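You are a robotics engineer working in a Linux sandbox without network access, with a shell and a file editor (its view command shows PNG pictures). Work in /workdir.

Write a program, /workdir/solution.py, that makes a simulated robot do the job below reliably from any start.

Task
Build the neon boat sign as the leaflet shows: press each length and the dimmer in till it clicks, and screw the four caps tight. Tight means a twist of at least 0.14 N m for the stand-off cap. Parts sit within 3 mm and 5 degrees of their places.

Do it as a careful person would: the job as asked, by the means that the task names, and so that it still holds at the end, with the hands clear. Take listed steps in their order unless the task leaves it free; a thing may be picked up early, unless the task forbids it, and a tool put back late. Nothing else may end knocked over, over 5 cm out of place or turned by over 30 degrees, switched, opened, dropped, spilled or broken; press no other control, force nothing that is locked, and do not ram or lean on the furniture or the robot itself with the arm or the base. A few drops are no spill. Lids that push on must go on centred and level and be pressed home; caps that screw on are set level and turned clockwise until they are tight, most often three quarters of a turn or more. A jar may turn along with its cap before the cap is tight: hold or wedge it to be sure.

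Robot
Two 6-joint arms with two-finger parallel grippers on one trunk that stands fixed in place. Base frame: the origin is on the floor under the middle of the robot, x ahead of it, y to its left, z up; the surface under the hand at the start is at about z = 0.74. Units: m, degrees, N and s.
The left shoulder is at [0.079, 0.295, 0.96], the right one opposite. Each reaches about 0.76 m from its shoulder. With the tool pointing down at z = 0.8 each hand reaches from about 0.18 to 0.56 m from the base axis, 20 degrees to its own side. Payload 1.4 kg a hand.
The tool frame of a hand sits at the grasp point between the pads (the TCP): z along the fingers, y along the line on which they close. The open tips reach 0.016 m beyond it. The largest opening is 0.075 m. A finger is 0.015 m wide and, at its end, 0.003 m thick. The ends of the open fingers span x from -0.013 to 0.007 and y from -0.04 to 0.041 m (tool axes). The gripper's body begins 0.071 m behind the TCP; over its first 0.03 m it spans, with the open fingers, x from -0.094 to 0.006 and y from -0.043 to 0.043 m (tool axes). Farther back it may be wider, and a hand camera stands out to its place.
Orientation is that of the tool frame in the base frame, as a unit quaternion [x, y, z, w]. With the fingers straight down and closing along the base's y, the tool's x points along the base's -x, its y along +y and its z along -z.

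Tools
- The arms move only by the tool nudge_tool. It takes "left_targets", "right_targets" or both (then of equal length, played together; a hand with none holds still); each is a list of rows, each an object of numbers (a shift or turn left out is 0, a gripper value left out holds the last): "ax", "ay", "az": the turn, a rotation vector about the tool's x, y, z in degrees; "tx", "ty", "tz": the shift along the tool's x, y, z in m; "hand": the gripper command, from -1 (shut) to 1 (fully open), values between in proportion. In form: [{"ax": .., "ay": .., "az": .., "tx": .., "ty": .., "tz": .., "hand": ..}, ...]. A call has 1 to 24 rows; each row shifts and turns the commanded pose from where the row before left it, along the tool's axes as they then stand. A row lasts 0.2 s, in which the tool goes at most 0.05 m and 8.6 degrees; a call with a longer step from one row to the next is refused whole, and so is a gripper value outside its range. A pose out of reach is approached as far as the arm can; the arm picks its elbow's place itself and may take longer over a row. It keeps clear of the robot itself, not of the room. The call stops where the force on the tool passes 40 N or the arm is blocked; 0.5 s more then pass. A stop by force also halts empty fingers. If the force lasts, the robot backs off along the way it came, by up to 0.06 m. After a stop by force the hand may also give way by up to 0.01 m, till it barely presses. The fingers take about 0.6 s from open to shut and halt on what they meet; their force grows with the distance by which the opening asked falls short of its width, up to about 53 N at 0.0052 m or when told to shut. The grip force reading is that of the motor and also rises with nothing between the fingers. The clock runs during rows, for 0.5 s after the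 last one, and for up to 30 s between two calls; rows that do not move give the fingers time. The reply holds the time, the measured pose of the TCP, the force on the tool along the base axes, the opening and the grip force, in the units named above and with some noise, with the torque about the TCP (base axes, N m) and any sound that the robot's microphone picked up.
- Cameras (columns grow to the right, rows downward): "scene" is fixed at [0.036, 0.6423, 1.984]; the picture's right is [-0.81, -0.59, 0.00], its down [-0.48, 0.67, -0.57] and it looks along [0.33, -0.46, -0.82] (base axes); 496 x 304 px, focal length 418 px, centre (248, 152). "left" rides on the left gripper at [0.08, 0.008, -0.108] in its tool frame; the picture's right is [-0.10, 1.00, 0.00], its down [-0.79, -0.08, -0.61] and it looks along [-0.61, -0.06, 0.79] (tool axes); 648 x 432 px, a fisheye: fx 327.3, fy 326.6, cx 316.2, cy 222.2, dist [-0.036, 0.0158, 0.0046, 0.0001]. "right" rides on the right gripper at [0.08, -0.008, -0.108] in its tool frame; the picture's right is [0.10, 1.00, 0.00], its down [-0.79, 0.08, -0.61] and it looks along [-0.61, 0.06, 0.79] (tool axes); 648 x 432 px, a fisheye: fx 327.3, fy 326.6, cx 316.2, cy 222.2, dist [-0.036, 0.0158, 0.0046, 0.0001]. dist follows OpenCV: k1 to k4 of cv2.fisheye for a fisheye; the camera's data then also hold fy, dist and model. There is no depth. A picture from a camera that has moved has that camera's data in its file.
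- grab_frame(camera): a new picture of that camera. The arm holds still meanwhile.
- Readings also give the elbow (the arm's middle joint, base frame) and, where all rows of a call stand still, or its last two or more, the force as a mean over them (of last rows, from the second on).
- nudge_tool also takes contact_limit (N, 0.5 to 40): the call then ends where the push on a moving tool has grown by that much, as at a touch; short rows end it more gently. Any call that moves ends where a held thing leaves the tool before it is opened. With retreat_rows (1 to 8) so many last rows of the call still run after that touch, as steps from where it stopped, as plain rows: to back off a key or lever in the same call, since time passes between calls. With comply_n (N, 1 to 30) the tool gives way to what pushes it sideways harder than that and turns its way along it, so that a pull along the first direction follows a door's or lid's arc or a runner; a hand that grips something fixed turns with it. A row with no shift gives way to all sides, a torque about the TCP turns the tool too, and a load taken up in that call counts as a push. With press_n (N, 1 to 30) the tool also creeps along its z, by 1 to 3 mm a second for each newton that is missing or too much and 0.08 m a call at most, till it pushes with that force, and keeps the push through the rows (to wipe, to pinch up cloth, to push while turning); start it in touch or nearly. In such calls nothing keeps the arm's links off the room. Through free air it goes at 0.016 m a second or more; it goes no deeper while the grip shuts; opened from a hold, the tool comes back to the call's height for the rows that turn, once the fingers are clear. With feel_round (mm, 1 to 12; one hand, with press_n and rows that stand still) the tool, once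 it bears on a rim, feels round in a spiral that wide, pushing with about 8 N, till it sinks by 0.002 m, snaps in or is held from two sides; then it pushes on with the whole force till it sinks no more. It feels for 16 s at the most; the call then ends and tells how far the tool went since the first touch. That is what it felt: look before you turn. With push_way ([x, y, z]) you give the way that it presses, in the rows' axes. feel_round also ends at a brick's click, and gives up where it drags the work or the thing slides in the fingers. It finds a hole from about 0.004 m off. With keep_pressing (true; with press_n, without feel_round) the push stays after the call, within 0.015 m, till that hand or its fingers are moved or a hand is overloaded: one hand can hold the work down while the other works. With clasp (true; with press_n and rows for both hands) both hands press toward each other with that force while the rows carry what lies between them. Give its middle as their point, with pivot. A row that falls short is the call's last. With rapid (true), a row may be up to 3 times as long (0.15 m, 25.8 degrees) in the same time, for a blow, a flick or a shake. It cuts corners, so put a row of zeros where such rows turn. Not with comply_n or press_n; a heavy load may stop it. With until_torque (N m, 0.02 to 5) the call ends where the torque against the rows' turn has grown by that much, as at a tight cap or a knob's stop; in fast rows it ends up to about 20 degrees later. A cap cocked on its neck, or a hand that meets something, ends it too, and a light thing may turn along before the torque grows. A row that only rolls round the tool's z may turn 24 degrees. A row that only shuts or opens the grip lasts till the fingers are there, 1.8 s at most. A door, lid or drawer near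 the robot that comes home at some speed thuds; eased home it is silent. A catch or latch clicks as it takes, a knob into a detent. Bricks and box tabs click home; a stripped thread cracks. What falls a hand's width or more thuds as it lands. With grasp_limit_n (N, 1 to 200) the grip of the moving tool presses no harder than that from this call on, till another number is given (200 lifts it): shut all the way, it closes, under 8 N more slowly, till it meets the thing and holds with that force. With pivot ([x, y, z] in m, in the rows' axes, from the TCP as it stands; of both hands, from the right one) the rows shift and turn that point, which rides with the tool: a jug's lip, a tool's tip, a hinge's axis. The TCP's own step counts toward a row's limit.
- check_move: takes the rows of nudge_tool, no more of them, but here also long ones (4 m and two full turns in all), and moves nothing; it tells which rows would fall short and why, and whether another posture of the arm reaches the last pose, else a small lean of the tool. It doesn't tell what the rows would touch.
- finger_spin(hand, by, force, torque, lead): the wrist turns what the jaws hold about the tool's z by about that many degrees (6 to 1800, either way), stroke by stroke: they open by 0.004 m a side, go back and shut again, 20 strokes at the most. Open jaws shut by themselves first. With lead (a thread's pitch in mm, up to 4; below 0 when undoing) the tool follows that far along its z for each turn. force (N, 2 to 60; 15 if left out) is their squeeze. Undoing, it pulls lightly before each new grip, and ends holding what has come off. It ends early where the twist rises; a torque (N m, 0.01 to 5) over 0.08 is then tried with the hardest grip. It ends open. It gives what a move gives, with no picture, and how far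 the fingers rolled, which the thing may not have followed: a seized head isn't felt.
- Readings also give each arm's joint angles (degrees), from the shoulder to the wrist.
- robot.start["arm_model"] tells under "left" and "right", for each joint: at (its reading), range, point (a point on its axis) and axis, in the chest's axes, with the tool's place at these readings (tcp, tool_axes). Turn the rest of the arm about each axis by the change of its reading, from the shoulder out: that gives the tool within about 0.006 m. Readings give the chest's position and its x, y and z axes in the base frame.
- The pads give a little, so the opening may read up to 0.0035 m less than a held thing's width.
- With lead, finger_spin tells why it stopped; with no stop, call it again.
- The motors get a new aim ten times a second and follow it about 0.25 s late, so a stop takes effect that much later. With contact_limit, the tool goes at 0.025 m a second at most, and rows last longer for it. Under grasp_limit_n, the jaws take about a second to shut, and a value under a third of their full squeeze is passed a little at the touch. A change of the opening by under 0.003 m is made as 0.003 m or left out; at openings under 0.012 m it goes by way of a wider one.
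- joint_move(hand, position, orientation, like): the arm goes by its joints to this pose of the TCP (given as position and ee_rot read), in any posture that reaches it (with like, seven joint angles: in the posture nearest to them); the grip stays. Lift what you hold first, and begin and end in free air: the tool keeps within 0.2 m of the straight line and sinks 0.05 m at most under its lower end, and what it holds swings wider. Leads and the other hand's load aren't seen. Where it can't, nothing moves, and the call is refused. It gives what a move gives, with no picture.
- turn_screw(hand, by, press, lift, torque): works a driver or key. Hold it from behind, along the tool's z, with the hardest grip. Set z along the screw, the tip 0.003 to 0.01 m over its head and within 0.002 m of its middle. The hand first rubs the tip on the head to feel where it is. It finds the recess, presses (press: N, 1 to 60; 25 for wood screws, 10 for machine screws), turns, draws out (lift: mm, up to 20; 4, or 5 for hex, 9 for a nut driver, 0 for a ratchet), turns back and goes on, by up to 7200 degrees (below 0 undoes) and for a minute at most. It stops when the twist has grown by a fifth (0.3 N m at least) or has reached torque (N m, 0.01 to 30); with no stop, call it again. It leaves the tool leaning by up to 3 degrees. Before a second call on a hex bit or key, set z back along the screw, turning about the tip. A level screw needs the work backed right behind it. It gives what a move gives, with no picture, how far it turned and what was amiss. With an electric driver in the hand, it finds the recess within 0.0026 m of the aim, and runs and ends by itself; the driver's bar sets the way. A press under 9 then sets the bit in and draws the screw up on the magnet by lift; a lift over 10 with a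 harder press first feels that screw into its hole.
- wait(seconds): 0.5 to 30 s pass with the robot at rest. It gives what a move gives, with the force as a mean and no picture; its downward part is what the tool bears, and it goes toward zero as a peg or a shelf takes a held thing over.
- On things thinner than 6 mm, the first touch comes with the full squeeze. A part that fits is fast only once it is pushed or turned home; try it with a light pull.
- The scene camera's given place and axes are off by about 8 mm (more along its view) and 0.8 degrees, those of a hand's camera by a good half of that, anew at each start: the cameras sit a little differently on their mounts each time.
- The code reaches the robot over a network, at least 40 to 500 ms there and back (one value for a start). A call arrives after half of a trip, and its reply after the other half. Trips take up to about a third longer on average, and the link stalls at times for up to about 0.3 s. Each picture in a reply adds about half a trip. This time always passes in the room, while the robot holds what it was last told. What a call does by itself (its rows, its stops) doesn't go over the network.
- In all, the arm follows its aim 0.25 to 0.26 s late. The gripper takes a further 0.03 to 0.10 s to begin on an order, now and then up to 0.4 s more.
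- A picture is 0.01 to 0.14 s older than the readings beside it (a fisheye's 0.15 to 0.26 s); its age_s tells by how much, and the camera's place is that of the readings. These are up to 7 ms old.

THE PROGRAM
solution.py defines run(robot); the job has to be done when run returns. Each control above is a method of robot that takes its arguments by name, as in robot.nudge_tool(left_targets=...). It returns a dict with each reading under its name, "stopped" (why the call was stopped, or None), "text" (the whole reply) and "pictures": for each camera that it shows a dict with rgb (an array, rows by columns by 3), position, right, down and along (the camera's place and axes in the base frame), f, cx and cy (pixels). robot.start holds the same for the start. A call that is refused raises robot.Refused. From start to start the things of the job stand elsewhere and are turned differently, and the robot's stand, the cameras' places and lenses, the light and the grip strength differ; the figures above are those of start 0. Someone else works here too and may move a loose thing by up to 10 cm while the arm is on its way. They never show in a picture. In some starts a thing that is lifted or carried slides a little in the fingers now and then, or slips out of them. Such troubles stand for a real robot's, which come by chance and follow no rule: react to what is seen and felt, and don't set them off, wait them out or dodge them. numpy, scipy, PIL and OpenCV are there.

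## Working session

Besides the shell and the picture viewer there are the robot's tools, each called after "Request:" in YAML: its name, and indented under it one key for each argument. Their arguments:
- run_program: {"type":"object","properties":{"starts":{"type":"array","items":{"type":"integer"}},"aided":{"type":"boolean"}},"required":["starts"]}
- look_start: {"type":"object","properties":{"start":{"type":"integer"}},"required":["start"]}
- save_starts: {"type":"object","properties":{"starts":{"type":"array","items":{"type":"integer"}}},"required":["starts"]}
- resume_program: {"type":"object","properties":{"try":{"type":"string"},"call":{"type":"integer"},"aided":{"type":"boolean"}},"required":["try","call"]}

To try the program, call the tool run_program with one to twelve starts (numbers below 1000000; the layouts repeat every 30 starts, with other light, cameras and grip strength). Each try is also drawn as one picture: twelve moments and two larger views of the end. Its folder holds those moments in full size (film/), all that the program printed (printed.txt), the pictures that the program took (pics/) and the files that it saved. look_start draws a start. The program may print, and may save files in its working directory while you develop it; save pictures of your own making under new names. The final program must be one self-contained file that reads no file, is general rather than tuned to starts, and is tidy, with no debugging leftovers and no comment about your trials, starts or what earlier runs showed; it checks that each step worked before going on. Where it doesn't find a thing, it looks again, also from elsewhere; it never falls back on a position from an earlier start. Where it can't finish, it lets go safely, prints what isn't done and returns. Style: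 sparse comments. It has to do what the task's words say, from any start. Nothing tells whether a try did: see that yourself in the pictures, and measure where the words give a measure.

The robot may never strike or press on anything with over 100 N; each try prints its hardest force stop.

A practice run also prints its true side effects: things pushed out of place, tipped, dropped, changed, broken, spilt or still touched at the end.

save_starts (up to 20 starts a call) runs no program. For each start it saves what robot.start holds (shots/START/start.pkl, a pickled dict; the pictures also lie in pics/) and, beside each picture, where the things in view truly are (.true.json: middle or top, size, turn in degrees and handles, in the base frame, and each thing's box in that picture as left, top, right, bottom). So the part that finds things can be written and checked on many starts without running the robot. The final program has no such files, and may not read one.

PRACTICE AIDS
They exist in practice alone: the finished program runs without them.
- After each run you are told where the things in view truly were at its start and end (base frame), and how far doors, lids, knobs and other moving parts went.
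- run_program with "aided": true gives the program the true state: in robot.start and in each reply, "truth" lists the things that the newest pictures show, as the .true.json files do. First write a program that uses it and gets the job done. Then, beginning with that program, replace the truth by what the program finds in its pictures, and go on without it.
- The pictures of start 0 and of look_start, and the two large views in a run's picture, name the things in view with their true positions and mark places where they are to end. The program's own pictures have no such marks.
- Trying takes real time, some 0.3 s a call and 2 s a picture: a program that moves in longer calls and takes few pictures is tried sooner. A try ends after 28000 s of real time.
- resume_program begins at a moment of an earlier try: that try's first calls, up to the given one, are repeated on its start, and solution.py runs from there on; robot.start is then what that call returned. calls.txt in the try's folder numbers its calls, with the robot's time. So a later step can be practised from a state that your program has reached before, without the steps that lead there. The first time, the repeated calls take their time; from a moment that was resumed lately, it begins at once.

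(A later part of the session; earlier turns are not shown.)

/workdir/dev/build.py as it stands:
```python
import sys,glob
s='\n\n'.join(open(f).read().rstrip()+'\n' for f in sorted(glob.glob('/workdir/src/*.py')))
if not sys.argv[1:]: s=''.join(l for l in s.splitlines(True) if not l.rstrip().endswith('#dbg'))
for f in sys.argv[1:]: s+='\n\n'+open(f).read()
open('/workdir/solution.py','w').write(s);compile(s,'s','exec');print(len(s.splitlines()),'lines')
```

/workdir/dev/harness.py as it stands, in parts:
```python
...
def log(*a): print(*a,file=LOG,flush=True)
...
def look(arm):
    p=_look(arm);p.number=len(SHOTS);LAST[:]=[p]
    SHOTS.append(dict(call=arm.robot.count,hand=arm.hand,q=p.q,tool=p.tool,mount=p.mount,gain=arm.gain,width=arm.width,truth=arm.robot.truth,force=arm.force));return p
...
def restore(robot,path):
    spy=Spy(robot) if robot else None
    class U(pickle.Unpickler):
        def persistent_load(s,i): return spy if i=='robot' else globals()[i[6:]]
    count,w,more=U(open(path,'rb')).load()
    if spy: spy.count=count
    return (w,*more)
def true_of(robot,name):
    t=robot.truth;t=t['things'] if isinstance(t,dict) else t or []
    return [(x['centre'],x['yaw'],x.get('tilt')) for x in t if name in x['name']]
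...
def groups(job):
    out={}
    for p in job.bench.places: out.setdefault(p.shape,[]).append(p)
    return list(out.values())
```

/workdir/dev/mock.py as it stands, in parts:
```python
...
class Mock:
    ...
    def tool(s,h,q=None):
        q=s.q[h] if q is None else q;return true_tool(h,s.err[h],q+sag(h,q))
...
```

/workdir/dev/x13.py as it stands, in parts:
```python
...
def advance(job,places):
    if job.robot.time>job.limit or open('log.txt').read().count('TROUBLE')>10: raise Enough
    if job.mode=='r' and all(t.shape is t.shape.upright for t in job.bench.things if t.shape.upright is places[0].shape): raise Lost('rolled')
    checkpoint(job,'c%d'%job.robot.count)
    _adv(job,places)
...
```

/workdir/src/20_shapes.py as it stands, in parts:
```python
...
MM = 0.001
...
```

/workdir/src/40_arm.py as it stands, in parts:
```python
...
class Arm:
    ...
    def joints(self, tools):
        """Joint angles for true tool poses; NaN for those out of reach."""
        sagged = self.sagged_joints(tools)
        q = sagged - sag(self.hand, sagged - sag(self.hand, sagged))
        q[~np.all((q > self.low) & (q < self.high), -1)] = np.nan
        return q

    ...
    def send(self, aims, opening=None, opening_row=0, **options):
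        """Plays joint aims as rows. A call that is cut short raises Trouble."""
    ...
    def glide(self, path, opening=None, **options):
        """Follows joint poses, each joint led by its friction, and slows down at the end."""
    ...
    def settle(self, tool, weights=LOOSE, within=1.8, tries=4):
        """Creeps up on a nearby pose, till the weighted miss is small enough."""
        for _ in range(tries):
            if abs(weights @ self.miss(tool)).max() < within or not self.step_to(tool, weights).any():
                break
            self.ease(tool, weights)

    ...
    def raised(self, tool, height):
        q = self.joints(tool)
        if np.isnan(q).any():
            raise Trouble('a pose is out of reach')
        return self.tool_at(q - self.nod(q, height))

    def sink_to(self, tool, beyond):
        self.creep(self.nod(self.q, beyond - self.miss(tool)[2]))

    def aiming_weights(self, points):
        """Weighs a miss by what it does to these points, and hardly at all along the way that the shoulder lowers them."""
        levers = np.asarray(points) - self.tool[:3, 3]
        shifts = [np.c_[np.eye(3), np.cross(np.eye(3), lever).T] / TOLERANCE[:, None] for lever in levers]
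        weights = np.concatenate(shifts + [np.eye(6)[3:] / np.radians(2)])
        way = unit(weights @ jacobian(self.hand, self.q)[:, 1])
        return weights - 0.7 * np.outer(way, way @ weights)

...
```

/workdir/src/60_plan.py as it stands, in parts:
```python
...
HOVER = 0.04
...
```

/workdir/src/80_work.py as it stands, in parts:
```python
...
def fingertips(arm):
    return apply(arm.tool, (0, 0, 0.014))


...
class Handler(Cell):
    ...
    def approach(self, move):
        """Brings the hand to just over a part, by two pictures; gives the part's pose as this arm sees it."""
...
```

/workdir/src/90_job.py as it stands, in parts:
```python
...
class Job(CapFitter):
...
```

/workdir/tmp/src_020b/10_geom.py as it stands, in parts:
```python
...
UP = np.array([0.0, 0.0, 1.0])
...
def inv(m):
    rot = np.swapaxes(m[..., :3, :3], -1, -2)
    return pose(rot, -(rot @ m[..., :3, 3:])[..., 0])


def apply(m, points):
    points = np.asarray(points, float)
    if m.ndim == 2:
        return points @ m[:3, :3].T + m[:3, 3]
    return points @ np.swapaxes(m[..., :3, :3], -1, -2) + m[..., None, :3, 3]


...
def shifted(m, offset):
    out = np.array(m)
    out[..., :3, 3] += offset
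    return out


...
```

```bash
cd /workdir; cat src/30_vision.py
```

```text
# ---------------------------------------------------------------- pictures

TABLE_RGB = np.array([76.0, 130.0, 102.0])
COLOURS = {  # hue from, to; saturation from, to; least brightness
    'table': (136, 168, 0.27, 0.54, 35), 'red': (-14, 15, 0.48, 1, 65), 'orange': (16, 41, 0.55, 1, 115),
    'yellow': (43, 72, 0.42, 1, 100), 'green': (105, 141, 0.54, 1, 65), 'blue': (196, 225, 0.58, 1, 85),
    'purple': (255, 298, 0.35, 1, 75), 'pink': (310, 348, 0.22, 0.75, 100), 'white': (0, 360, 0, 0.22, 135),
    'grey': (0, 360, 0, 0.2, 72), 'floor': (195, 235, 0.25, 0.7, 45)}


def sample(image, at):
    at = np.asarray(at, np.float32)
    if not at.size:
        return np.zeros(at.shape[:2] + image.shape[2:], np.float32)
    return cv2.remap(image, at[..., 0], at[..., 1], cv2.INTER_LINEAR)


def disc(radius):
    return cv2.getStructuringElement(cv2.MORPH_ELLIPSE, (2 * radius + 1,) * 2)


def table_gain(rgb, otherwise):
    """Channel gains that give the green table top its usual colour."""
    pixels = rgb[:340:3, ::3].reshape(-1, 3).astype(float)
    r, g, b = pixels.T
    green = (g > 1.35 * r) & (g < 2.2 * r) & (g > 1.1 * b) & (g < 1.55 * b) & (g > 60)
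    return TABLE_RGB / np.median(pixels[green], 0) if green.sum() > 600 else otherwise


class Picture:
    def __init__(self, shot, gain, mount, opening):
        self.focal, self.centre = np.array([shot['f'], shot['fy']]), np.array([shot['cx'], shot['cy']])
        self.dist, self.opening, self.masks = shot['dist'], opening, {}
        self.rgb = cv2.GaussianBlur(shot['rgb'].astype(np.float32), (0, 0), 0.7) * gain.astype(np.float32)
        self.hsv = cv2.cvtColor(self.rgb, cv2.COLOR_RGB2HSV)
        self.camera = self.tool = None
        self.set_mount(mount)

    def set_mount(self, mount):
        self.mount = mount
        clear = np.zeros(self.rgb.shape[:2], np.uint8)
        cv2.circle(clear, tuple(int(c) for c in self.centre), int(1.07 * self.focal[0]), 1, -1)
        slides = grid((0.008, -0.05), np.linspace(-0.062, 0.062, 5), (-0.052, -0.09))
        solids = [slides] + [finger(FINGER_RINGS[i:i + 2].reshape(-1, 3), side, self.opening)
                             for side in (1, -1) for i in range(3)]
        for solid in solids:
            cv2.fillConvexPoly(clear, cv2.convexHull(self.project(apply(inv(mount), solid)).astype(np.int32)), 0)
        self.clear = cv2.erode(clear, disc(4), borderValue=0).astype(np.float32)

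    def place(self, tool):
        self.tool, self.camera = tool, tool @ self.mount

    def project(self, points):
        off = np.maximum(norm(points[..., :2]), 1e-9)
        angle = np.minimum(np.arctan2(off, points[..., 2]), 1.5)
        bent = angle * np.polyval([*self.dist[::-1], 1], angle ** 2)
        return points[..., :2] * (bent / off)[..., None] * self.focal + self.centre

    def mask(self, colour, shade=0.0):
        """One where the picture has this colour, and the given value where it has it in shade."""
        hue, saturation, value = np.moveaxis(self.hsv, -1, 0)
        if colour == 'steel':  # it takes on the light and the colours around it
            return np.float32(((0.35 - saturation) / 0.15).clip(0, 1) * np.minimum((value - 35) / 70, (235 - value) / 45).clip(0, 1))
        if (colour, shade) not in self.masks:
            low, high, pale, strong, dim = COLOURS[colour]
            tinted = ((hue - low) % 360 <= high - low) & (saturation >= pale) & (saturation <= strong)
            self.masks[colour, shade] = np.float32(tinted * np.maximum(value >= dim, shade * (value >= 0.56 * dim)))
        return self.masks[colour, shade]

    def pixels(self, frame, points):
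        return self.project(apply(inv(self.camera) @ frame, points))


def plane_points(half, step, z=0.0):
    x, y = (np.arange(-h, h + step / 2, step) for h in half)
    return np.stack(np.broadcast_arrays(x, y[:, None], z), -1)


# ---------------------------------------------------------------- fitting models to edges

def profiles(picture, to_camera, points, across, reach):
    """Pixel rows across the given points, in half-pixel steps, and a pixel's size at each."""
    at, across = apply(to_camera, points), across @ to_camera[:3, :3].T
    size = norm(at) / picture.focal[0]
    steps = np.arange(-2 * reach, 2 * reach + 1) / 2
    return picture.project(at[:, None] + (across * size[:, None])[:, None] * steps[:, None]), size, steps


def summit(strength, choice, steps):
    rows, best = np.arange(len(choice)), choice.argmax(1).clip(2, len(steps) - 3)
    a, b, c = (strength[rows, best + d] for d in (-2, 0, 2))
    return steps[best] + np.clip(0.5 * (a - c) / np.minimum(a - 2 * b + c, -1e-6), -0.75, 0.75), choice[rows, best]


def measure_edges(picture, to_camera, points, across, reach, inside, clear):
    """Finds, across each point, where a mask ends. Gives offsets (px), pixel sizes, found and visible."""
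    at, size, steps = profiles(picture, to_camera, points, across, reach + 3)
    rgb, member, free = sample(picture.rgb, at), sample(inside, at), sample(clear, at)
    strength, steps = norm(rgb[:, 6:-2] - rgb[:, 2:-6]), steps[4:-4]
    gate = (member[:, :-8] - member[:, 8:]).clip(0) * free[:, :-8] * free[:, 8:]
    offset, score = summit(strength, np.minimum(strength, 30 + strength / 4) * gate * (1 - 0.3 * (steps / reach) ** 2), steps)
    return offset, size, score > 10, free[:, len(steps) // 2:len(steps) // 2 + 9].min(1) > 0.5


def measure_lines(picture, to_camera, points, across, reach, widths, clear):
    """The same for thin light lines of the given apparent widths."""
    at, size, steps = profiles(picture, to_camera, points, across, reach + 14)
    grey, free = sample(picture.rgb, at).min(-1), sample(clear, at)
    half = np.clip(np.rint(widths / size), 2, 11).astype(int)[:, None]
    rows, columns = np.arange(len(points))[:, None], np.arange(24, len(steps) - 24)
    left, right = grey[rows, columns - 2 * half], grey[rows, columns + 2 * half]
    strength = sum(grey[rows, columns + k * (half // 2)] for k in (-1, 0, 1)) / 3 - (left + right) / 2
    gate = (abs(left - right) < 0.5 * strength) * free[rows, columns - 2 * half] * free[rows, columns + 2 * half]
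    offset, score = summit(strength, np.minimum(strength, 20 + strength / 4) * gate, steps[columns])
    visible = (free[:, len(steps) // 2] > 0.5) & (widths / size > 1.2)
    return offset, size, (score > 11) & visible, visible


class Fit:
    """Refines a pose on measured edges. The guess is trusted as far as the spreads (m, degrees) about the pivot say.
    Glare may move all edges outward alike, by about the swell (px)."""

    def __init__(self, measure, guess, spreads, reaches, pivot=(0, 0, 0), start=None, swell=0.001):
        prior = np.diag(1 / np.r_[spreads[:3], np.radians(spreads[3:]), swell] ** 2)
        about = pose(None, pivot)
        self.pose = guess if start is None else start
        for reach in reaches:
            points, across, offset, size, found, visible, trust = (np.concatenate(c) for c in zip(*measure(self.pose, reach)))
            jac = (np.c_[across, np.cross(points - pivot, across), size] / size[:, None])[found]
            away, step = np.r_[untwist(inv(guess @ about) @ self.pose @ about), 0], np.zeros(7)
            for scale in (reach, reach / 2, reach / 4, reach / 4):
                weight = trust[found] / (1 + ((offset[found] - jac @ step) / scale) ** 2) ** 2
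                information = jac.T @ (jac * weight[:, None])
                step = np.linalg.solve(information + prior, jac.T @ (weight * offset[found]) - prior @ away)
            self.pose = self.pose @ about @ twist(step[:6]) @ inv(about)
        miss = np.full(len(offset), 9.0)
        miss[found] = abs(offset[found] - jac @ step)
        self.count, self.visible = int((miss < 1.2).sum()), int((visible | found).sum())
        self.share = self.count / max(self.visible, 1)
        self.misfit = np.mean(np.minimum(miss[visible | found], 2) ** 2) if self.visible else 4.0
        self.information, self.covariance = information[:6, :6], np.linalg.inv(information + prior)[:6, :6]
        self.swell=step[6] #dbg
        self.surprise = (away + step) @ prior @ (away + step)


def outline_in(picture, frame, shape):
    eye = apply(inv(frame), picture.camera[:3, 3])
    if shape.name == 'cap' and not is_raised(frame):  # its side mirrors the table, so only its top stands out
        rim = shape.rings[-1]
        return rim, unit(np.cross(np.cross(UP, rim), eye - rim)), np.zeros(len(rim))
    return shape.outline(eye)


def shape_edges(picture, frame, shape, reach, clear=None):
    to_camera = inv(picture.camera) @ frame
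    points, across, _ = outline_in(picture, frame, shape)
    clear = picture.clear if clear is None else clear
    shade = 0.45 if is_raised(frame) else 0.7
    found = measure_edges(picture, to_camera, points, across, reach, picture.mask(shape.colour, shade), clear)
    return points, across, *found, np.ones(len(points))


def fit_shape(pictures, shape, guess, spreads, reaches, pivot=(0, 0, 0), start=None):
    return Fit(lambda frame, reach: [shape_edges(p, frame, shape, reach) for p in pictures],
               guess, spreads, reaches, pivot, start, 0.5)


def fit_mount(hand, pictures):
    """Finds the camera's true place on the hand from the outline of the fingers."""
    def outline(picture):
        points, across = [], []
        for corners, side in zip(FINGER_CORNERS, (SIDE[hand], -SIDE[hand])):
            c = finger(corners, side, picture.opening)
            for a, b, count, ends in ((0, 1, 2, 0.3), (1, 2, 7, 0.1), (2, 3, 10, 0.12), (5, 4, 14, 0.08)):
                at = c[a] + np.linspace(ends, 1 - ends, count)[:, None] * (c[b] - c[a])
                points.append(at)
                across.append(side * unit(np.cross(c[b] - c[a], at - eye)))
        return np.concatenate(points), np.concatenate(across)

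    def backdrop(picture):
        return picture.mask('table') + picture.mask('floor') * (picture.hsv[..., 2] > 80)

    def measure(to_camera, reach):
        for p, (points, across) in zip(pictures, outlines):
            found = measure_edges(p, to_camera, points, across, reach, 1 - backdrop(p), np.ones_like(p.clear))
            yield points, across, *found, np.ones(len(points))

    eye, nominal = MOUNT[hand][:3, 3], inv(MOUNT[hand])
    outlines = [outline(p) for p in pictures]
    sideways = np.arange(-10.5, 11, 1.5)
    shifts, score = grid(sideways, sideways, np.arange(-24, 25, 3)) @ nominal[:3, :3] * MM, 0
    for p, (points, across) in zip(pictures, outlines):
        outer, inner = (sample(backdrop(p), p.project(apply(nominal, points + side * across + shifts[:, None])))
                        for side in (MM, -MM))
        score = score + (outer - inner).sum(1)
    fit = Fit(measure, nominal, (0.006,) * 3 + (0.35,) * 3, (6, 4, 3, 3), eye,
              nominal @ pose(None, shifts[score.argmax()]))
    log('mount',hand,fit.count,fit.share,np.sqrt(np.diag(fit.covariance))*S6,untwist(fit.pose@MOUNT[hand])*S6) #dbg
    return inv(fit.pose) if fit.count > 80 else None


# ---------------------------------------------------------------- seeing the board

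def printed_lines(places):
    lines = [apply(p.seat, p.shape.line[1:-1]) * (1, 1, 0) for p in places if p.state == 'empty' and p.shape.width < 0.013]
    lines = [resample(line, 0.005) for line in lines] or [np.zeros((2, 3))]
    return np.concatenate(lines), np.concatenate([tangents(line) for line in lines])


def board_rim():
    t = np.linspace(-0.95, 0.95, 30)
    sides = [(np.c_[t, t * 0 + s], (0, s, 0)) for s in (1, -1)] + [(np.c_[t * 0 + s, t], (s, 0, 0)) for s in (1, -1)]
    points = np.concatenate([at * (BOARD_HALF - 0.0005) for at, _ in sides])
    return np.c_[points, np.zeros(len(points))], np.repeat([out for _, out in sides], len(t), 0).astype(float)


def covered(picture, solids):
    """The picture's clear pixels, less those behind the given (pose, shape) pairs."""
    clear = picture.clear.astype(np.uint8)
    for frame, shape in solids:
        rings = picture.pixels(frame, shape.rings).astype(np.int32)
        for pair in zip(rings, rings[1:]):
            cv2.fillConvexPoly(clear, cv2.convexHull(np.concatenate(pair)), 0)
    return cv2.erode(clear, disc(2)).astype(np.float32)


def fit_board(picture, places, guess, spreads, reaches, held=(), start=None):
    lines, along = printed_lines(places)
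    rim, outward = board_rim()
    solids = [(p.seat, p.shape) for p in places if p.state == 'seated' and p.shape.width < 0.013]
    solids += [(p.seat, STUD) for p in places if p.state == 'empty' and p.shape.name == 'cap']
    cores = np.concatenate([apply(seat, shape.core) for seat, shape in solids] + [np.zeros((0, 3))])
    clear = covered(picture, held)
    bare = covered(picture, [*held, *[(guess @ p.seat, p.shape) for p in places if p.state != 'empty']])

    def measure(frame, reach):
        to_camera = inv(picture.camera) @ frame
        eye = inv(to_camera)[:3, 3]
        across = unit(np.cross(along, lines - eye))
        widths = 0.003 * abs(np.sum(across * np.cross(UP, along), 1))
        yield lines, across, *measure_lines(picture, to_camera, lines, across, reach, widths, bare), np.full(len(lines), 2.0)
        far = np.sum((eye - rim) * outward, 1) < 0
        across = unit(np.cross(np.cross(UP, outward), eye - rim))[far]
        offset, size, found, visible = measure_edges(picture, to_camera, rim[far], across, reach, 1 - picture.mask('table'), bare)
        yield rim[far], across, offset, size, found, visible & (eye[2] > 0.3 * norm(eye - rim[far])), np.full(far.sum(), 0.4)
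        for seat, shape in solids:
            points, across, offset, size, found, visible, trust = shape_edges(picture, frame @ seat, shape, reach, clear)
            points, across = apply(seat, points), across @ seat[:3, :3].T
            free, mirrored = in_view(eye, points + 0.0015 * across, cores), across[:, 2] < -0.5
            yield points, across, offset, size, found & free, visible & free & ~mirrored, trust * (1.0 if shape is STUD else 0.4)

    return Fit(measure, guess, spreads, reaches, apply(inv(guess), picture.tool[:3, 3]), start)


def best_match(image, anchors, patterns, weights):
    """Lays each pattern of weighted points (in cells) at each anchor; gives the best score and anchor of each."""
    flat = np.array([1, image.shape[1]])
    anchors, patterns = np.rint(anchors).astype(int), np.rint(patterns).astype(int)
    scores = np.array([image.take((anchors @ flat)[:, None] + p, mode='clip') @ np.float32(weights) for p in patterns @ flat])
    return scores.max(1), anchors[scores.argmax(1)]


def spun(points, yaws):
    return apply(pose(turn(2, np.asarray(yaws, float))), points)[..., :2]


def align_board(picture, places, guess):
    """Slides, turns and scales the pattern of lines and parts till it lies on the picture."""
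    step, half = 0.002, np.array([0.28, 0.24])
    at = picture.pixels(guess, plane_points(half, step))
    light = cv2.morphologyEx(sample(picture.hsv[..., 2], at), cv2.MORPH_TOPHAT, disc(5))
    image = cv2.GaussianBlur(np.minimum(light, 30) * sample(picture.clear, at), (0, 0), 1.3)
    points = np.concatenate([apply(p.seat, p.shape.line[::2]) for p in places])
    scales, yaws = grid(np.arange(0.88, 1.13, 0.04), np.arange(-6, 7, 2)).T
    scores, cells = best_match(image, half / step + grid(*[np.arange(-24, 25, 2)] * 2),
                               spun(points, yaws) * scales[:, None, None] / step, np.ones(len(points)))
    best, eye = scores.argmax(), apply(inv(guess), picture.camera[:3, 3])
    return guess @ pose(turn(2, yaws[best]), eye + (np.r_[cells[best] * step - half, 0] - eye) / scales[best])


def find_board_near(picture, places, guesses):
    fits = [fit_board(picture, places, align_board(picture, places, g), (0.03,) * 3 + (5,) * 3, (10, 8, 6, 4, 3, 3))
            for g in guesses]
    best = max(fits, key=lambda f: f.count)
    return best if best.count > 90 and best.share > 0.6 else None


def search_board(picture, places):
    """Looks for the board anywhere on the table; gives its fit or None."""
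    step, half, middle = 0.012, np.array([0.48, 0.66]), flat_pose(0.45, 0, BOARD_Z, 0)
    at = picture.pixels(middle, plane_points(half, step))
    dark = ((picture.hsv[..., 2] < 85) & (picture.mask('table') + picture.mask('floor') == 0)).astype(np.float32)
    image = sample(cv2.blur((dark - picture.mask('table')) * picture.clear, (7, 7)), at)
    points, yaws = plane_points((0.21, 0.165), 0.03).reshape(-1, 3), np.arange(0, 180, 5)
    outside = (abs(points[:, :2]) - BOARD_HALF).max(1)
    scores, cells = best_match(image, grid(np.arange(20, 61), np.arange(20, 91)), spun(points, yaws) / step,
                               -np.sign(outside.round(3)))
    crosswise = abs((yaws - yaws[scores.argmax()]) % 180 - 90) < 45
    for best in (scores.argmax(), np.where(crosswise, scores, -np.inf).argmax()):
        fit = find_board_near(picture, places, [middle @ flat_pose(*cells[best] * step - half, 0, yaws[best] + about)
                                                for about in (0, 180)])
        if fit:
            return fit
    return None


# ---------------------------------------------------------------- seeing the parts

TABLE = flat_pose(0.5, 0, TABLE_Z, 0)
TABLE_HALF, CELL = (0.42, 0.84), 0.003
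STRAY_Z = BOARD_Z + 0.007
WIDE = (16, 10, 6, 4, 3)


class Thing:
    """A loose part: from how far away it was seen, and the places that it has been found not to fit."""

    def __init__(self, shape, frame, distance=0.6, misfits=()):
        self.shape, self.pose, self.distance = shape, settled(frame), distance
        self.foot_known, self.misfits = False, list(misfits)


def is_raised(frame):
    return frame[2, 3] > TABLE_Z + 0.012


def settled(frame):
    return frame if is_raised(frame) else flat_pose(*frame[:2, 3], TABLE_Z, yaw_of(frame))


@functools.cache
def pattern(shape):
    """Points on a part (weight 1) and around it (negative), from the middle of its line, for a number of yaws."""
    points = plane_points((shape.radius + 0.012,) * 2, 0.002).reshape(-1, 3)
    away = norm(points[:, None] - shape.line).min(1) - shape.width / 2
    if shape.width > 0.025:
        away = np.maximum(away, abs(points[:, 0]) - shape.line[-1, 0])
    inside, around = points[away < -0.001][::5], points[abs(away - 0.009) < 0.002][::5]
    anchor = shape.line[len(shape.line) // 2]
    yaws = np.arange(0, 1 if len(shape.line) == 1 else 360 // len(shape.turns), 7.5)
    return (yaws, spun(anchor[None], yaws)[:, 0], spun(np.r_[inside, around] - anchor, yaws) / CELL,
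            np.r_[np.ones(len(inside)), np.full(len(around), -0.5)])


def fit_resting(picture, shape, guess, reaches=(8, 5, 3, 3)):
    """Fits a loose part in each way that it may rest: on its foot, or, if straight, on either side."""
    shape, height = shape.upright, 0.001 + 0.007 * norm(guess[:3, 3] - picture.camera[:3, 3])
    spreads = (0.02, 0.02, 0.006, 8, 8, 20) if is_raised(guess) else (0.02, 0.02, height, 0.3, 0.3, 20)
    ways = [(shape, guess)]
    if shape.on_side:
        ways += [(shape.on_side, guess @ pose(turn(2, half))) for half in (0, 180)]
    return [(s, fit_shape([picture], s, g, spreads, reaches)) for s, g in ways]


def likeliest(ways):
    return min(ways, key=lambda way: way[1].misfit)


def shows_crease(picture, shape, frame):
    """Whether a length on its side has the sharp edge of its foot where this pose puts it."""
    to_camera, edge = inv(picture.camera) @ frame, shape.line[1:-1] + (0, 0.0075, 0.012)
    across = unit(np.cross(inv(to_camera)[:3, 3] - edge, (1, 0, 0)))
    light = np.median(sample(picture.rgb.sum(-1), profiles(picture, to_camera, edge, across, 3)[0]), 0)
    log('  crease %.2f'%np.log(light[:-6] / light[6:]).max()) #dbg
    return (light[:-6] / light[6:]).max() > 1.25


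def top_view(picture, height):
    """Where the cells of the table top lie in the picture, and which of them it shows well."""
    points = apply(shifted(TABLE, height * UP), plane_points(TABLE_HALF, CELL))
    at = picture.pixels(np.eye(4), points)
    rays = picture.camera[:3, 3] - points
    distance = norm(rays)
    return at, sample(picture.clear, at) * (distance < 0.6) * (rays[..., 2] > 0.4 * distance)


def tint(shape):
    return 'grey' if shape.colour in ('white', 'steel') else shape.colour


def find_parts(picture, shapes, skip, level=TABLE_Z):
    """The parts that the picture shows whole at this level, outside the cells to be skipped."""
    at, clear = top_view(picture, level - TABLE_Z + 0.008)
    things = []
    for colour in sorted({tint(s) for s in shapes}):
        kinds = [s for s in shapes if tint(s) == colour]
        member = sample(picture.mask(colour), at) * clear * ~skip
        table = sample(picture.mask('table') if level == TABLE_Z else 1 - picture.mask(colour), at) * clear
        image = np.float32(member - table)
        blobs = cv2.morphologyEx(np.uint8(member > 0.5), cv2.MORPH_OPEN, np.ones((2, 2), np.uint8))
        count, labels, boxes, _ = cv2.connectedComponentsWithStats(blobs)
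        for label in range(1, count):
            x, y, w, h, area = boxes[label]
            if area > 1500 or table[max(y - 3, 0):y + h + 3, max(x - 3, 0):x + w + 3].sum() < 2 * (w + h):
                continue
            blob = cv2.dilate(np.uint8(labels[y:y + h, x:x + w] == label), disc(1))
            cells = np.argwhere(blob)[:, ::-1] + (x, y)
            for _ in range(3):
                thing = (image[cells[:, 1], cells[:, 0]] > 0.5).sum() > 20 and match_blob(picture, kinds, image, cells, level)
                if not thing:
                    break
                things.append(thing)
                line = apply(inv(TABLE) @ thing.pose, thing.shape.line)[:, :2]
                cells = cells[norm(cells[:, None] * CELL - TABLE_HALF - line).min(1) > thing.shape.width / 2 + 0.012]
    return things


def match_blob(picture, kinds, image, cells, level):
    """Explains a blob, or a piece of it, by the kind of part that fits best."""
    matches = []
    for shape in kinds:
        yaws, anchors, points, weights = pattern(shape)
        scores, at = best_match(image, cells[::1 + len(cells) // 150], points, weights)
        best = scores.argmax()
        if scores[best] > 0.55 * abs(weights).sum():
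            x, y = TABLE[:2, 3] + at[best] * CELL - TABLE_HALF - anchors[best]
            matches.append((scores[best], shape, flat_pose(x, y, level, yaws[best])))
    for _, shape, guess in sorted(matches, key=lambda m: -m[0])[:2]:
        shape, fit = likeliest(fit_resting(picture, shape, guess))
        if abs(fit.pose[2, 3] - level) < (0.016 if is_raised(guess) else 0.009) and is_whole(picture, shape, fit.pose):
            return Thing(shape, fit.pose, norm(fit.pose[:3, 3] - picture.camera[:3, 3]))
    return None


def is_whole(picture, shape, frame):
    """Whether the part's outline shows all round; on the open table, at both its ends too."""
    _, _, offset, _, found, _, _ = shape_edges(picture, frame, shape, 3)
    good, end = found & (abs(offset) < 1.5), outline_in(picture, frame, shape)[2]
    if is_raised(frame):
        return good.mean() > 0.6
    return good.mean() > (0.87 if shape.name == 'cap' else 0.7) and all(good[end == e].sum() >= 0.55 * (end == e).sum() for e in (1, 2))


def coverage(picture, shape, frame):
    """Along a part at this pose: how many points the picture shows, and how many of them in the part's colour."""
    points = shape.rings[-1] * (0.6, 0.6, 1) if shape.name == 'cap' else shape.line + 0.013 * UP
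    at = picture.pixels(frame, points[None])
    clear = sample(picture.clear, at) > 0.9
    return np.array([clear.sum(), (sample(picture.mask(tint(shape)), at)[clear] > 0.5).sum()])
```

```bash
cd /workdir; cat dev/an.py dev/brief.sh tmp/rv.py; cat runs/023_start10/log.txt | cut -c1-260; grep -n "def roll_over" -A22 tmp/src_020b/80_work.py; grep -n "def touches_for" -A16 tmp/src_020b/60_plan.py
```

```text
exec(open('/workdir/dev/load.py').read())
import os
_src=open('/workdir/dev/harness.py').read().replace("open('log.txt','w')","sys.stdout");exec(_src)
def load_run(d):
    shots,calls=pickle.load(open(f'/workdir/runs/{d}/calls.pkl','rb'))
    files=sorted(glob.glob(f'/workdir/runs/{d}/pics/*.png'),key=lambda f:int(os.path.basename(f).split('_')[0]))
    files=[f for f in files if not os.path.basename(f).startswith('000')][-len(shots):]
    for s,f in zip(shots,files): s['file']=f
    return shots,calls
def pic(s):
    j=json.load(open(s['file'][:-3]+'json'));j['rgb']=cv2.imread(s['file'])[...,::-1].copy()
    p=Picture(j,s['gain'],s['mount'],s['width']);p.q,p.hand=s['q'],s['hand'];p.place(s['tool']);p.raw=j['rgb'][...,::-1].copy();return p
def sheet(ims,cols,out='/workdir/tmp/m.png'):
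    ims=list(ims);ims+=[ims[0]*0]*(-len(ims)%cols)
    cv2.imwrite(out,np.vstack([np.hstack(ims[i:i+cols]) for i in range(0,len(ims),cols)]))
def crop(p,solids=(),box=(190,450,32,312),sc=1.3,text=''):
    im=cv2.resize(p.raw,None,fx=sc,fy=sc,interpolation=cv2.INTER_CUBIC)
    for i,(f,s) in enumerate(solids): draw(p,f,s,im,[(255,0,255),(0,255,255),(0,0,255)][i%3],sc)
    x0,x1,y0,y1=(int(v*sc) for v in box);im=im[y0:y1,x0:x1][::-1,::-1].copy()
    cv2.putText(im,text,(4,14),0,.5,(0,255,255),1);return im
for f in "$@"; do echo -n "$f: "; grep -E "MOVE|TROUBLE|PRESSED|  off |Error|TWIN|SLID|push|LOST|^CAP|  stroke|^TOP|BOARD SH|search|END" $f/log.txt | sed 's/long gleam/lgleam/;s/short gleam/sgleam/;s/deck line/deck/;s/TROUBLE the [a-z]* /!/;s/TROUBLE /!/;s/does not lie where it was seen/notthere/;s/rests on another side than expected/otherside/' | awk '/^MOVE/{t=$(NF-2);printf "; %s@%d %s%s%s",$2,t,substr($3,1,1),$5,($6=="seat"?"":($6=="roll"?"R":"M"));next}/  off /{printf ".";next}/ push /{f=$2;next}/TWIN/{printf "T";next}/SLID/{printf "~";next}/^TOP/{printf " %s%s",($4=="poke"||$5=="poke"?"POKE":"REGRIP"),substr($3,1,1);next}/  search/{printf "?";next}/BOARD SH/{printf " BSH";next}/^CAP/{printf "; SCREW@%d %s",$(NF-2),substr($2,1,1);next}/  stroke/{printf " %s%s",$2,($3=="True"?"*":"");next}/PRESSED/{printf ($3=="True"?" OK%s":" NO%s"),f;next}{printf " [%s]",substr($0,1,60)}'; echo; done
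exec(open('/workdir/dev/an.py').read())
shots,_=load_run(sys.argv[1]);ims=[]
for n,s in enumerate(shots):
    if 'lies' in s: ims.append(crop(pic(s),box=(210,430,110,260),sc=1.5,text=str(n)))
sheet(ims,4)
  FOOT 0 eye [-138.35  -91.16   76.93] [35.7, 3.0] False
  crease 0.08
  spot 0 long gleam 51 1.00 sd 2.0 [-4.09  0.65 -0.68 -0.    0.04  0.26]
MOVE long gleam left cost 1.4 roll None from [0.71 0.27 0.74] to [ 0.11 -0.05] hold [-7.34 -0.77 28.35] tilt 48 t 112.4 call 55
  ways [56.1, 2.7, 19.0]
  spot 1 long gleam 51 1.00 sd 3.7 [ 1.73  0.3   0.51  0.02  0.08 -0.52]
  close 44 0.98 [-2.47  1.59 -0.64 -0.    0.   -0.03] open 0.013 z -0.1
above 3 [4.39 1.64 9.98] F [-0.3  0.1  1.9] w 13.3 lead [-0.07  2.38  0.19  1.59  0.83 -1.13] [([0.721, 0.263, 0.746], -25.0, 90)]
touch 4 [ 1.75 -1.4  -2.05] F [-4.9  1.   5.1] w 13.3 lead [ 0.08  3.2  -0.    1.48  0.67 -0.77] [([0.721, 0.263, 0.746], -25.0, 90)]
spread 5 [-1.65 -2.13 -9.88] F [-0.9  0.4  3.8] w 20.4 lead [ 0.01  2.74 -0.37  1.49  0.61 -0.65] [([0.72, 0.261, 0.746], -24.0, 90)]
spread 6 [ -3.01  -1.43 -12.17] F [-9.4 -0.1  4.7] w 27.2 lead [-0.1   2.71 -0.63  1.64  0.58 -0.66] [([0.72, 0.261, 0.746], -24.0, 90)]
spread 7 [ -2.94  -4.35 -11.78] F [-10.3  -0.4   4.7] w 34.0 lead [-0.03  2.71 -0.4   1.18  1.21 -0.44] [([0.72, 0.261, 0.746], -24.0, 90)]
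spread 8 [ -3.14  -7.18 -11.26] F [-13.3  -0.3   5.9] w 40.8 lead [ 0.05  2.8  -0.31  0.74  1.71 -0.22] [([0.72, 0.261, 0.746], -24.0, 90)]
spread 9 [ -2.73  -9.09 -10.38] F [ 0.3 -0.6  7.4] w 47.6 lead [0.05 2.66 0.26 0.15 2.33 0.12] [([0.72, 0.261, 0.746], -24.0, 90)]
spread 10 [ -2.71 -13.22  -9.87] F [-5.3 -0.3  7.3] w 54.1 lead [ 0.26  2.88  0.09 -0.12  2.82  0.34] [([0.72, 0.261, 0.746], -24.0, 90)]
spread 11 [ -3.1  -17.03  -9.07] F [-12.3   0.3   7.2] w 61.9 lead [ 0.38  3.06  0.05 -0.59  3.45  0.68] [([0.72, 0.261, 0.746], -24.0, 90)]
spread 12 [ -2.39 -19.2   -7.97] F [0.7 0.  7.9] w 68.3 lead [ 0.46  2.99  0.52 -1.05  3.92  0.87] [([0.72, 0.261, 0.746], -24.0, 90)]
up 13 [ 1.48 -0.16 38.83] F [ 3.7 -0.1 -3.3] w 69.0 lead [ 0.72 -2.52 -1.56  1.93  0.84  0.65] [([0.72, 0.261, 0.746], -24.0, 90)]
100:    def roll_over(self, move):
101-        """Draws the shut fingertips across a length on its side, which tips it onto its foot."""
102-        arm, thing = move.arm, move.thing
103-        lies = self.approach(move)
104-        touch = lies @ move.hold
105-        arm.settle(arm.raised(touch, 0.006), arm.aiming_weights([fingertips(arm)]), 2)
106-        arm.sink_to(touch, 0.008)
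107-        log('  touch miss',apply(inv(lies),arm.tool[:3,3])*1000-move.hold[:3,3]*1000,'F',arm.force) #dbg
108-        ending = shifted(touch, lies[:3, :3] @ DRAG)
109-        arm.glide(arm.joints(blend(shifted(touch, -0.008 * UP), shifted(ending, -0.005 * UP), 6)))
110-        log('  drag miss',apply(inv(lies),arm.tool[:3,3])*1000-move.hold[:3,3]*1000,'F',arm.force) #dbg
111-        self.bench.remove(thing)
112-        thing = Thing(thing.shape.upright, thing.pose @ pose(None, (0, 0.012, 0)))
113-        self.bench.things.append(thing)
114-        arm.glide(arm.joints(np.array([shifted(ending, lies[:3, 1] * 0.004 + 0.02 * UP), shifted(ending, HOVER * UP)])))
115-        self.overlook(arm, thing, shifted(touch, lies[:3, 1] * 0.006))
116-        log('  ROLLED') #dbg
117-
118-    def take(self, move):
119-        arm, thing = move.arm, move.thing
120-        tool = self.approach(move) @ move.hold
121-        arm.ease(tool)
122-        arm.settle(tool, tries=3)
57:def touches_for(shape):
58-    """Poses in which the shut fingertips lie on a length's upper side, and leave it room to roll."""
59-    heading, pitch, along = grid(np.arange(0, 360, 15), PITCHES, (-0.3, 0, 0.3)).T
60-    rot = turn(2, heading) @ turn(1, -pitch) @ DOWN
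61-    points = apply(pose(rot), fingers(0))
62-    flat, early, late = (points @ turn(0, -angle)[:, 2] for angle in (0, 20, 60))
63-    rows, corner = np.arange(len(rot)), early.argmin(1)
64-    clear = (flat.min(1) > flat[rows, corner] - 0.001) & (late.min(1) > late[rows, corner] - 0.001)
65-    spots = np.c_[along * shape.line[-1, 0], 0.001 + 0.0025 * rot[:, 1, 0].clip(0), np.full(len(rot), 0.012)]
66-    tools = pose(rot, spots - points[rows, corner])
67-    return tools[clear], (((pitch - 5) / 38) ** 2 + 2 * abs(along))[clear]
68-
69-
70-@functools.cache
71-def pokes(opening):
72-    """Poses in which the fingertips stand about the origin; open ones stand on the x axis."""
73-    heading, pitch = grid((90, 270) if opening else np.arange(0, 360, 15), PITCHES).T
```

```bash
cd /workdir; cat > dev/x15.py <<'E'
CK,IDX='/workdir/runs/022_start10/ck_c52.pkl',9
VAR=[(-3.0,0.003,0.0),(-3.0,0.008,0.0),(0,0.003,0.0)]
def roll_over(self, move):
    arm, thing = move.arm, move.thing
    for dy,beyond,nod in VAR:
        lies = self.approach(move)
        touch = shifted(lies @ move.hold, lies[:3,1]*dy*MM)
        def note(t):
            p=arm.look();SHOTS[-1].update(lies=lies,shape=thing.shape.name);tr=true_of(self.robot,thing.shape.name)
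            log(t,p.number,apply(inv(lies),arm.tool[:3,3])*1000-move.hold[:3,3]*1000,'w %.1f'%(arm.width*1000),'lead',arm.aim-arm.q,tr);return tr
        log('VAR',dy,beyond,'hold',move.hold[:3,:3].ravel())
        arm.settle(arm.raised(touch, 0.006), arm.aiming_weights([fingertips(arm)]), 2);note('above')
        arm.sink_to(touch, beyond);note('touch')
        for w in (16.5,20,23.5,27,31,35,40,47,55):
            arm.send([arm.aim+arm.nod(arm.q,nod)],w*MM);tr=note('spread')
        arm.glide(arm.joints(np.array([shifted(touch, height * UP) for height in (0.015, HOVER)])));tr=note('up')
        if tr and not tr[0][2] or tr[0][2]<30: break
Job.roll_over=roll_over
@guarded
def run(robot):
    job,=restore(robot,CK);job.advance(groups(job)[IDX])
E
python3 dev/build.py dev/harness.py dev/x15.py
```

```text
2348 lines
```

Request:
resume_program:
  try: "022_start10"
  call: 52
  aided: true

```text
start 10: the program ran to its end; ended at 148 s after 31 calls; force stops 0; side effects: none; picture: runs/024_start10/film.png
truly, at the start (base frame, m): sign backboard middle [0.487, -0.135, 0.758], turned -89.0 degrees; neon wave middle [0.285, -0.404, 0.748], turned -86.0 degrees; neon wave middle [0.684, -0.569, 0.748], turned 27.0 degrees; neon hull middle [0.294, 0.05, 0.748], turned -86.0 degrees; neon deck line middle [0.477, 0.347, 0.746], turned -34.0 degrees; neon mast middle [0.388, 0.132, 0.748], turned -3.0 degrees; neon pennant middle [0.284, 0.347, 0.746], turned 118.0 degrees; neon mainsail middle [0.699, 0.147, 0.748], turned -143.0 degrees; neon jib middle [0.504, 0.168, 0.748], turned -70.0 degrees; neon sun middle [0.388, -0.612, 0.748], turned -120.0 degrees; neon horizon middle [0.495, -0.418, 0.746], turned 72.0 degrees; long neon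 gleam middle [0.721, 0.263, 0.746], turned -25.0 degrees; short neon gleam middle [0.387, 0.253, 0.746], turned -83.0 degrees; neon gull middle [0.568, -0.59, 0.748], turned -150.0 degrees; neon gull middle [0.42, -0.47, 0.748], turned 68.0 degrees; dimmer middle [0.356, 0.392, 0.75], turned 75.0 degrees
truly, at the end (base frame, m): sign backboard middle [0.487, -0.135, 0.758], turned -89.0 degrees; neon wave middle [0.285, -0.404, 0.748], turned -86.0 degrees; neon wave middle [0.684, -0.569, 0.748], turned 27.0 degrees; neon deck line middle [0.477, 0.347, 0.746], turned -34.0 degrees; neon mast middle [0.388, 0.132, 0.748], turned -3.0 degrees; neon mainsail middle [0.699, 0.147, 0.748], turned -143.0 degrees; neon jib middle [0.504, 0.168, 0.748], turned -70.0 degrees; neon sun middle [0.388, -0.612, 0.748], turned -120.0 degrees; neon horizon middle [0.495, -0.418, 0.746], turned 72.0 degrees; long neon gleam middle [0.721, 0.263, 0.746], turned -25.0 degrees; neon gull middle [0.568, -0.59, 0.748], turned -150.0 degrees; neon gull middle [0.42, -0.47, 0.748], turned 68.0 degrees; stand-off cap middle [0.581, -0.463, 0.746], turned -70.0 degrees; stand-off cap middle [0.34, -0.474, 0.746], turned 19.0 degrees; stand-off cap middle [0.741, -0.437, 0.746], turned -43.0 degrees; stand-off cap middle [0.294, -0.295, 0.746], turned -146.0 degrees
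Traceback (most recent call last):
  File "solution.py", line 2314, in run
    try: f(robot)
         ~^^^^^^^
  File "solution.py", line 2348, in run
    job,=restore(robot,CK);job.advance(groups(job)[IDX])
                           ~~~~~~~~~~~^^^^^^^^^^^^^^^^^^
  File "solution.py", line 2185, in advance
    return self.roll_over(move)
           ~~~~~~~~~~~~~~^^^^^^
  File "solution.py", line 2344, in roll_over
    if tr and not tr[0][2] or tr[0][2]<30: break
                              ~~^^^
IndexError: list index out of range
```

```bash
cd /workdir; sed -i 's/true_of(self.robot,thing.shape.name)/true_of(self.robot,"long neon")/' dev/x15.py; cut -c1-200 runs/024_start10/log.txt | head -22; python3 tmp/rv.py 024_start10
```

```text
  FOOT 0 eye [-136.93  -91.49   76.47] [31.9, 2.4] False
  crease 0.07
  spot 0 long gleam 51 1.00 sd 2.0 [-3.48  0.29 -0.54 -0.    0.01  0.16]
MOVE long gleam left cost 1.4 roll None from [0.71 0.27 0.74] to [ 0.11 -0.05] hold [-7.34 -0.77 28.35] tilt 48 t 112.5 call 55
  ways [63.3, 4.1, 21.5]
  spot 1 long gleam 51 1.00 sd 3.6 [ 1.04  0.78  0.38  0.02  0.08 -0.34]
  close 43 0.96 [-2.51  1.6  -0.42  0.    0.05  0.01] open 0.013 z -0.0
VAR -3.0 0.003 hold [-0.68  0.    0.73 -0.1   0.99 -0.09 -0.72 -0.14 -0.68]
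above 3 [ 0.35 -2.79  0.91] w 13.3 lead [-0.23 -2.33 -0.95  0.27  1.2   0.94] []
touch 4 [ 1.56 -0.32 -0.98] w 13.3 lead [-0.34  1.95 -0.39  0.73  1.13  0.37] []
spread 5 [ 3.07 -1.25 -0.67] w 16.3 lead [-0.18  1.71  0.14  0.54  1.02  0.37] []
spread 6 [ 2.88 -1.34 -0.85] w 20.4 lead [-0.18  1.82 -0.16  0.76  1.02  0.36] []
spread 7 [ 2.75 -0.88 -1.09] w 23.5 lead [-0.19  1.82 -0.2   0.83  0.92  0.37] []
spread 8 [ 2.55  0.44 -1.31] w 27.2 lead [-0.3   1.69  0.02  0.74  0.92  0.26] []
spread 9 [ 2.35  0.52 -1.63] w 31.3 lead [-0.32  1.64  0.07  0.67  0.92  0.25] []
spread 10 [ 2.1   0.53 -2.23] w 35.4 lead [-0.32  1.6   0.05  0.66  0.92  0.14] []
spread 11 [ 1.35  0.99 -2.6 ] w 40.5 lead [-0.4   1.68 -0.18  0.75  0.93  0.26] []
spread 12 [ 2.3  -0.9  -2.83] w 47.3 lead [-0.2   1.57  0.02  0.64  0.94  0.15] []
spread 13 [ 2.5  -1.86 -3.28] w 55.4 lead [-0.1   1.56 -0.03  0.66  0.83  0.26] []
up 14 [-1.87 -2.94 37.22] w 55.4 lead [-0.27 -2.35 -2.11  1.74  1.17 -0.72] []
Traceback (most recent call last):
  File "solution.py", line 2314, in run
```

View /workdir/tmp/m.png

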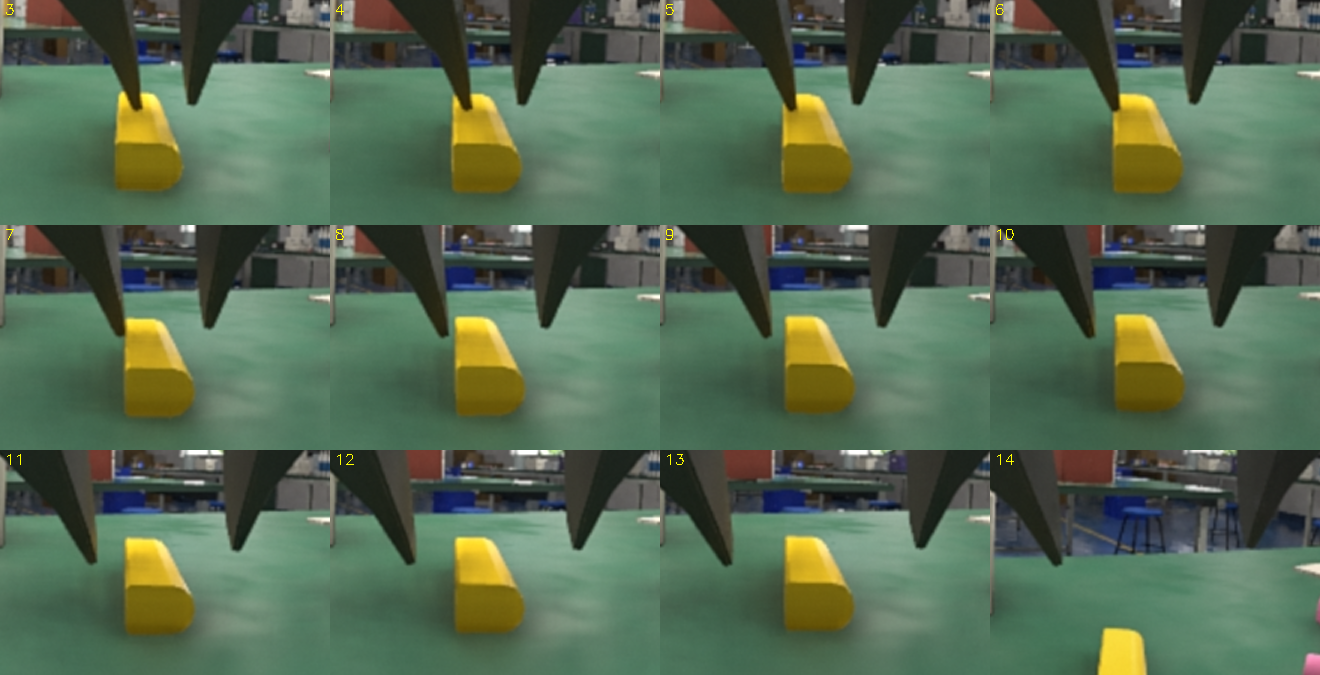

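```bash
cd /workdir; sed -i 's/^VAR=.*/VAR=[(-3.0,0.013,0.0),(-5.0,0.013,0.0),(-3,0.02,0.0)]/; s/if tr and not tr\[0\]\[2\] or tr\[0\]\[2\]<30: break/if tr and (tr[0][2] or 0)<30: break/' dev/x15.py; python3 dev/build.py dev/harness.py dev/x15.py
```

```text
2348 lines
```

Request:
resume_program:
  try: "022_start10"
  call: 52
  aided: true

```text
start 10: the program ran to its end; ended at 210 s after 88 calls; force stops 0; side effects: none; picture: runs/025_start10/film.png
truly, at the start (base frame, m): sign backboard middle [0.487, -0.135, 0.758], turned -89.0 degrees; neon wave middle [0.285, -0.404, 0.748], turned -86.0 degrees; neon wave middle [0.684, -0.569, 0.748], turned 27.0 degrees; neon hull middle [0.294, 0.05, 0.748], turned -86.0 degrees; neon deck line middle [0.477, 0.347, 0.746], turned -34.0 degrees; neon mast middle [0.388, 0.132, 0.748], turned -3.0 degrees; neon pennant middle [0.284, 0.347, 0.746], turned 118.0 degrees; neon mainsail middle [0.699, 0.147, 0.748], turned -143.0 degrees; neon jib middle [0.504, 0.168, 0.748], turned -70.0 degrees; neon sun middle [0.388, -0.612, 0.748], turned -120.0 degrees; neon horizon middle [0.495, -0.418, 0.746], turned 72.0 degrees; long neon gleam middle [0.721, 0.263, 0.746], turned -25.0 degrees; short neon gleam middle [0.387, 0.253, 0.746], turned -83.0 degrees; neon gull middle [0.568, -0.59, 0.748], turned -150.0 degrees; neon gull middle [0.42, -0.47, 0.748], turned 68.0 degrees; dimmer middle [0.356, 0.392, 0.75], turned 75.0 degrees
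truly, at the end (base frame, m): sign backboard middle [0.487, -0.135, 0.758], turned -89.0 degrees; neon wave middle [0.285, -0.404, 0.748], turned -86.0 degrees; neon wave middle [0.684, -0.569, 0.748], turned 27.0 degrees; neon deck line middle [0.477, 0.347, 0.746], turned -34.0 degrees; neon mast middle [0.388, 0.132, 0.748], turned -3.0 degrees; neon mainsail middle [0.699, 0.147, 0.748], turned -143.0 degrees; neon jib middle [0.504, 0.168, 0.748], turned -70.0 degrees; neon sun middle [0.388, -0.612, 0.748], turned -120.0 degrees; neon horizon middle [0.495, -0.418, 0.746], turned 72.0 degrees; long neon gleam middle [0.719, 0.261, 0.746], turned -25.0 degrees; neon gull middle [0.568, -0.59, 0.748], turned -150.0 degrees; neon gull middle [0.42, -0.47, 0.748], turned 68.0 degrees; stand-off cap middle [0.581, -0.463, 0.746], turned -70.0 degrees; stand-off cap middle [0.34, -0.474, 0.746], turned 19.0 degrees; stand-off cap middle [0.741, -0.437, 0.746], turned -43.0 degrees; stand-off cap middle [0.294, -0.295, 0.746], turned -146.0 degrees
```

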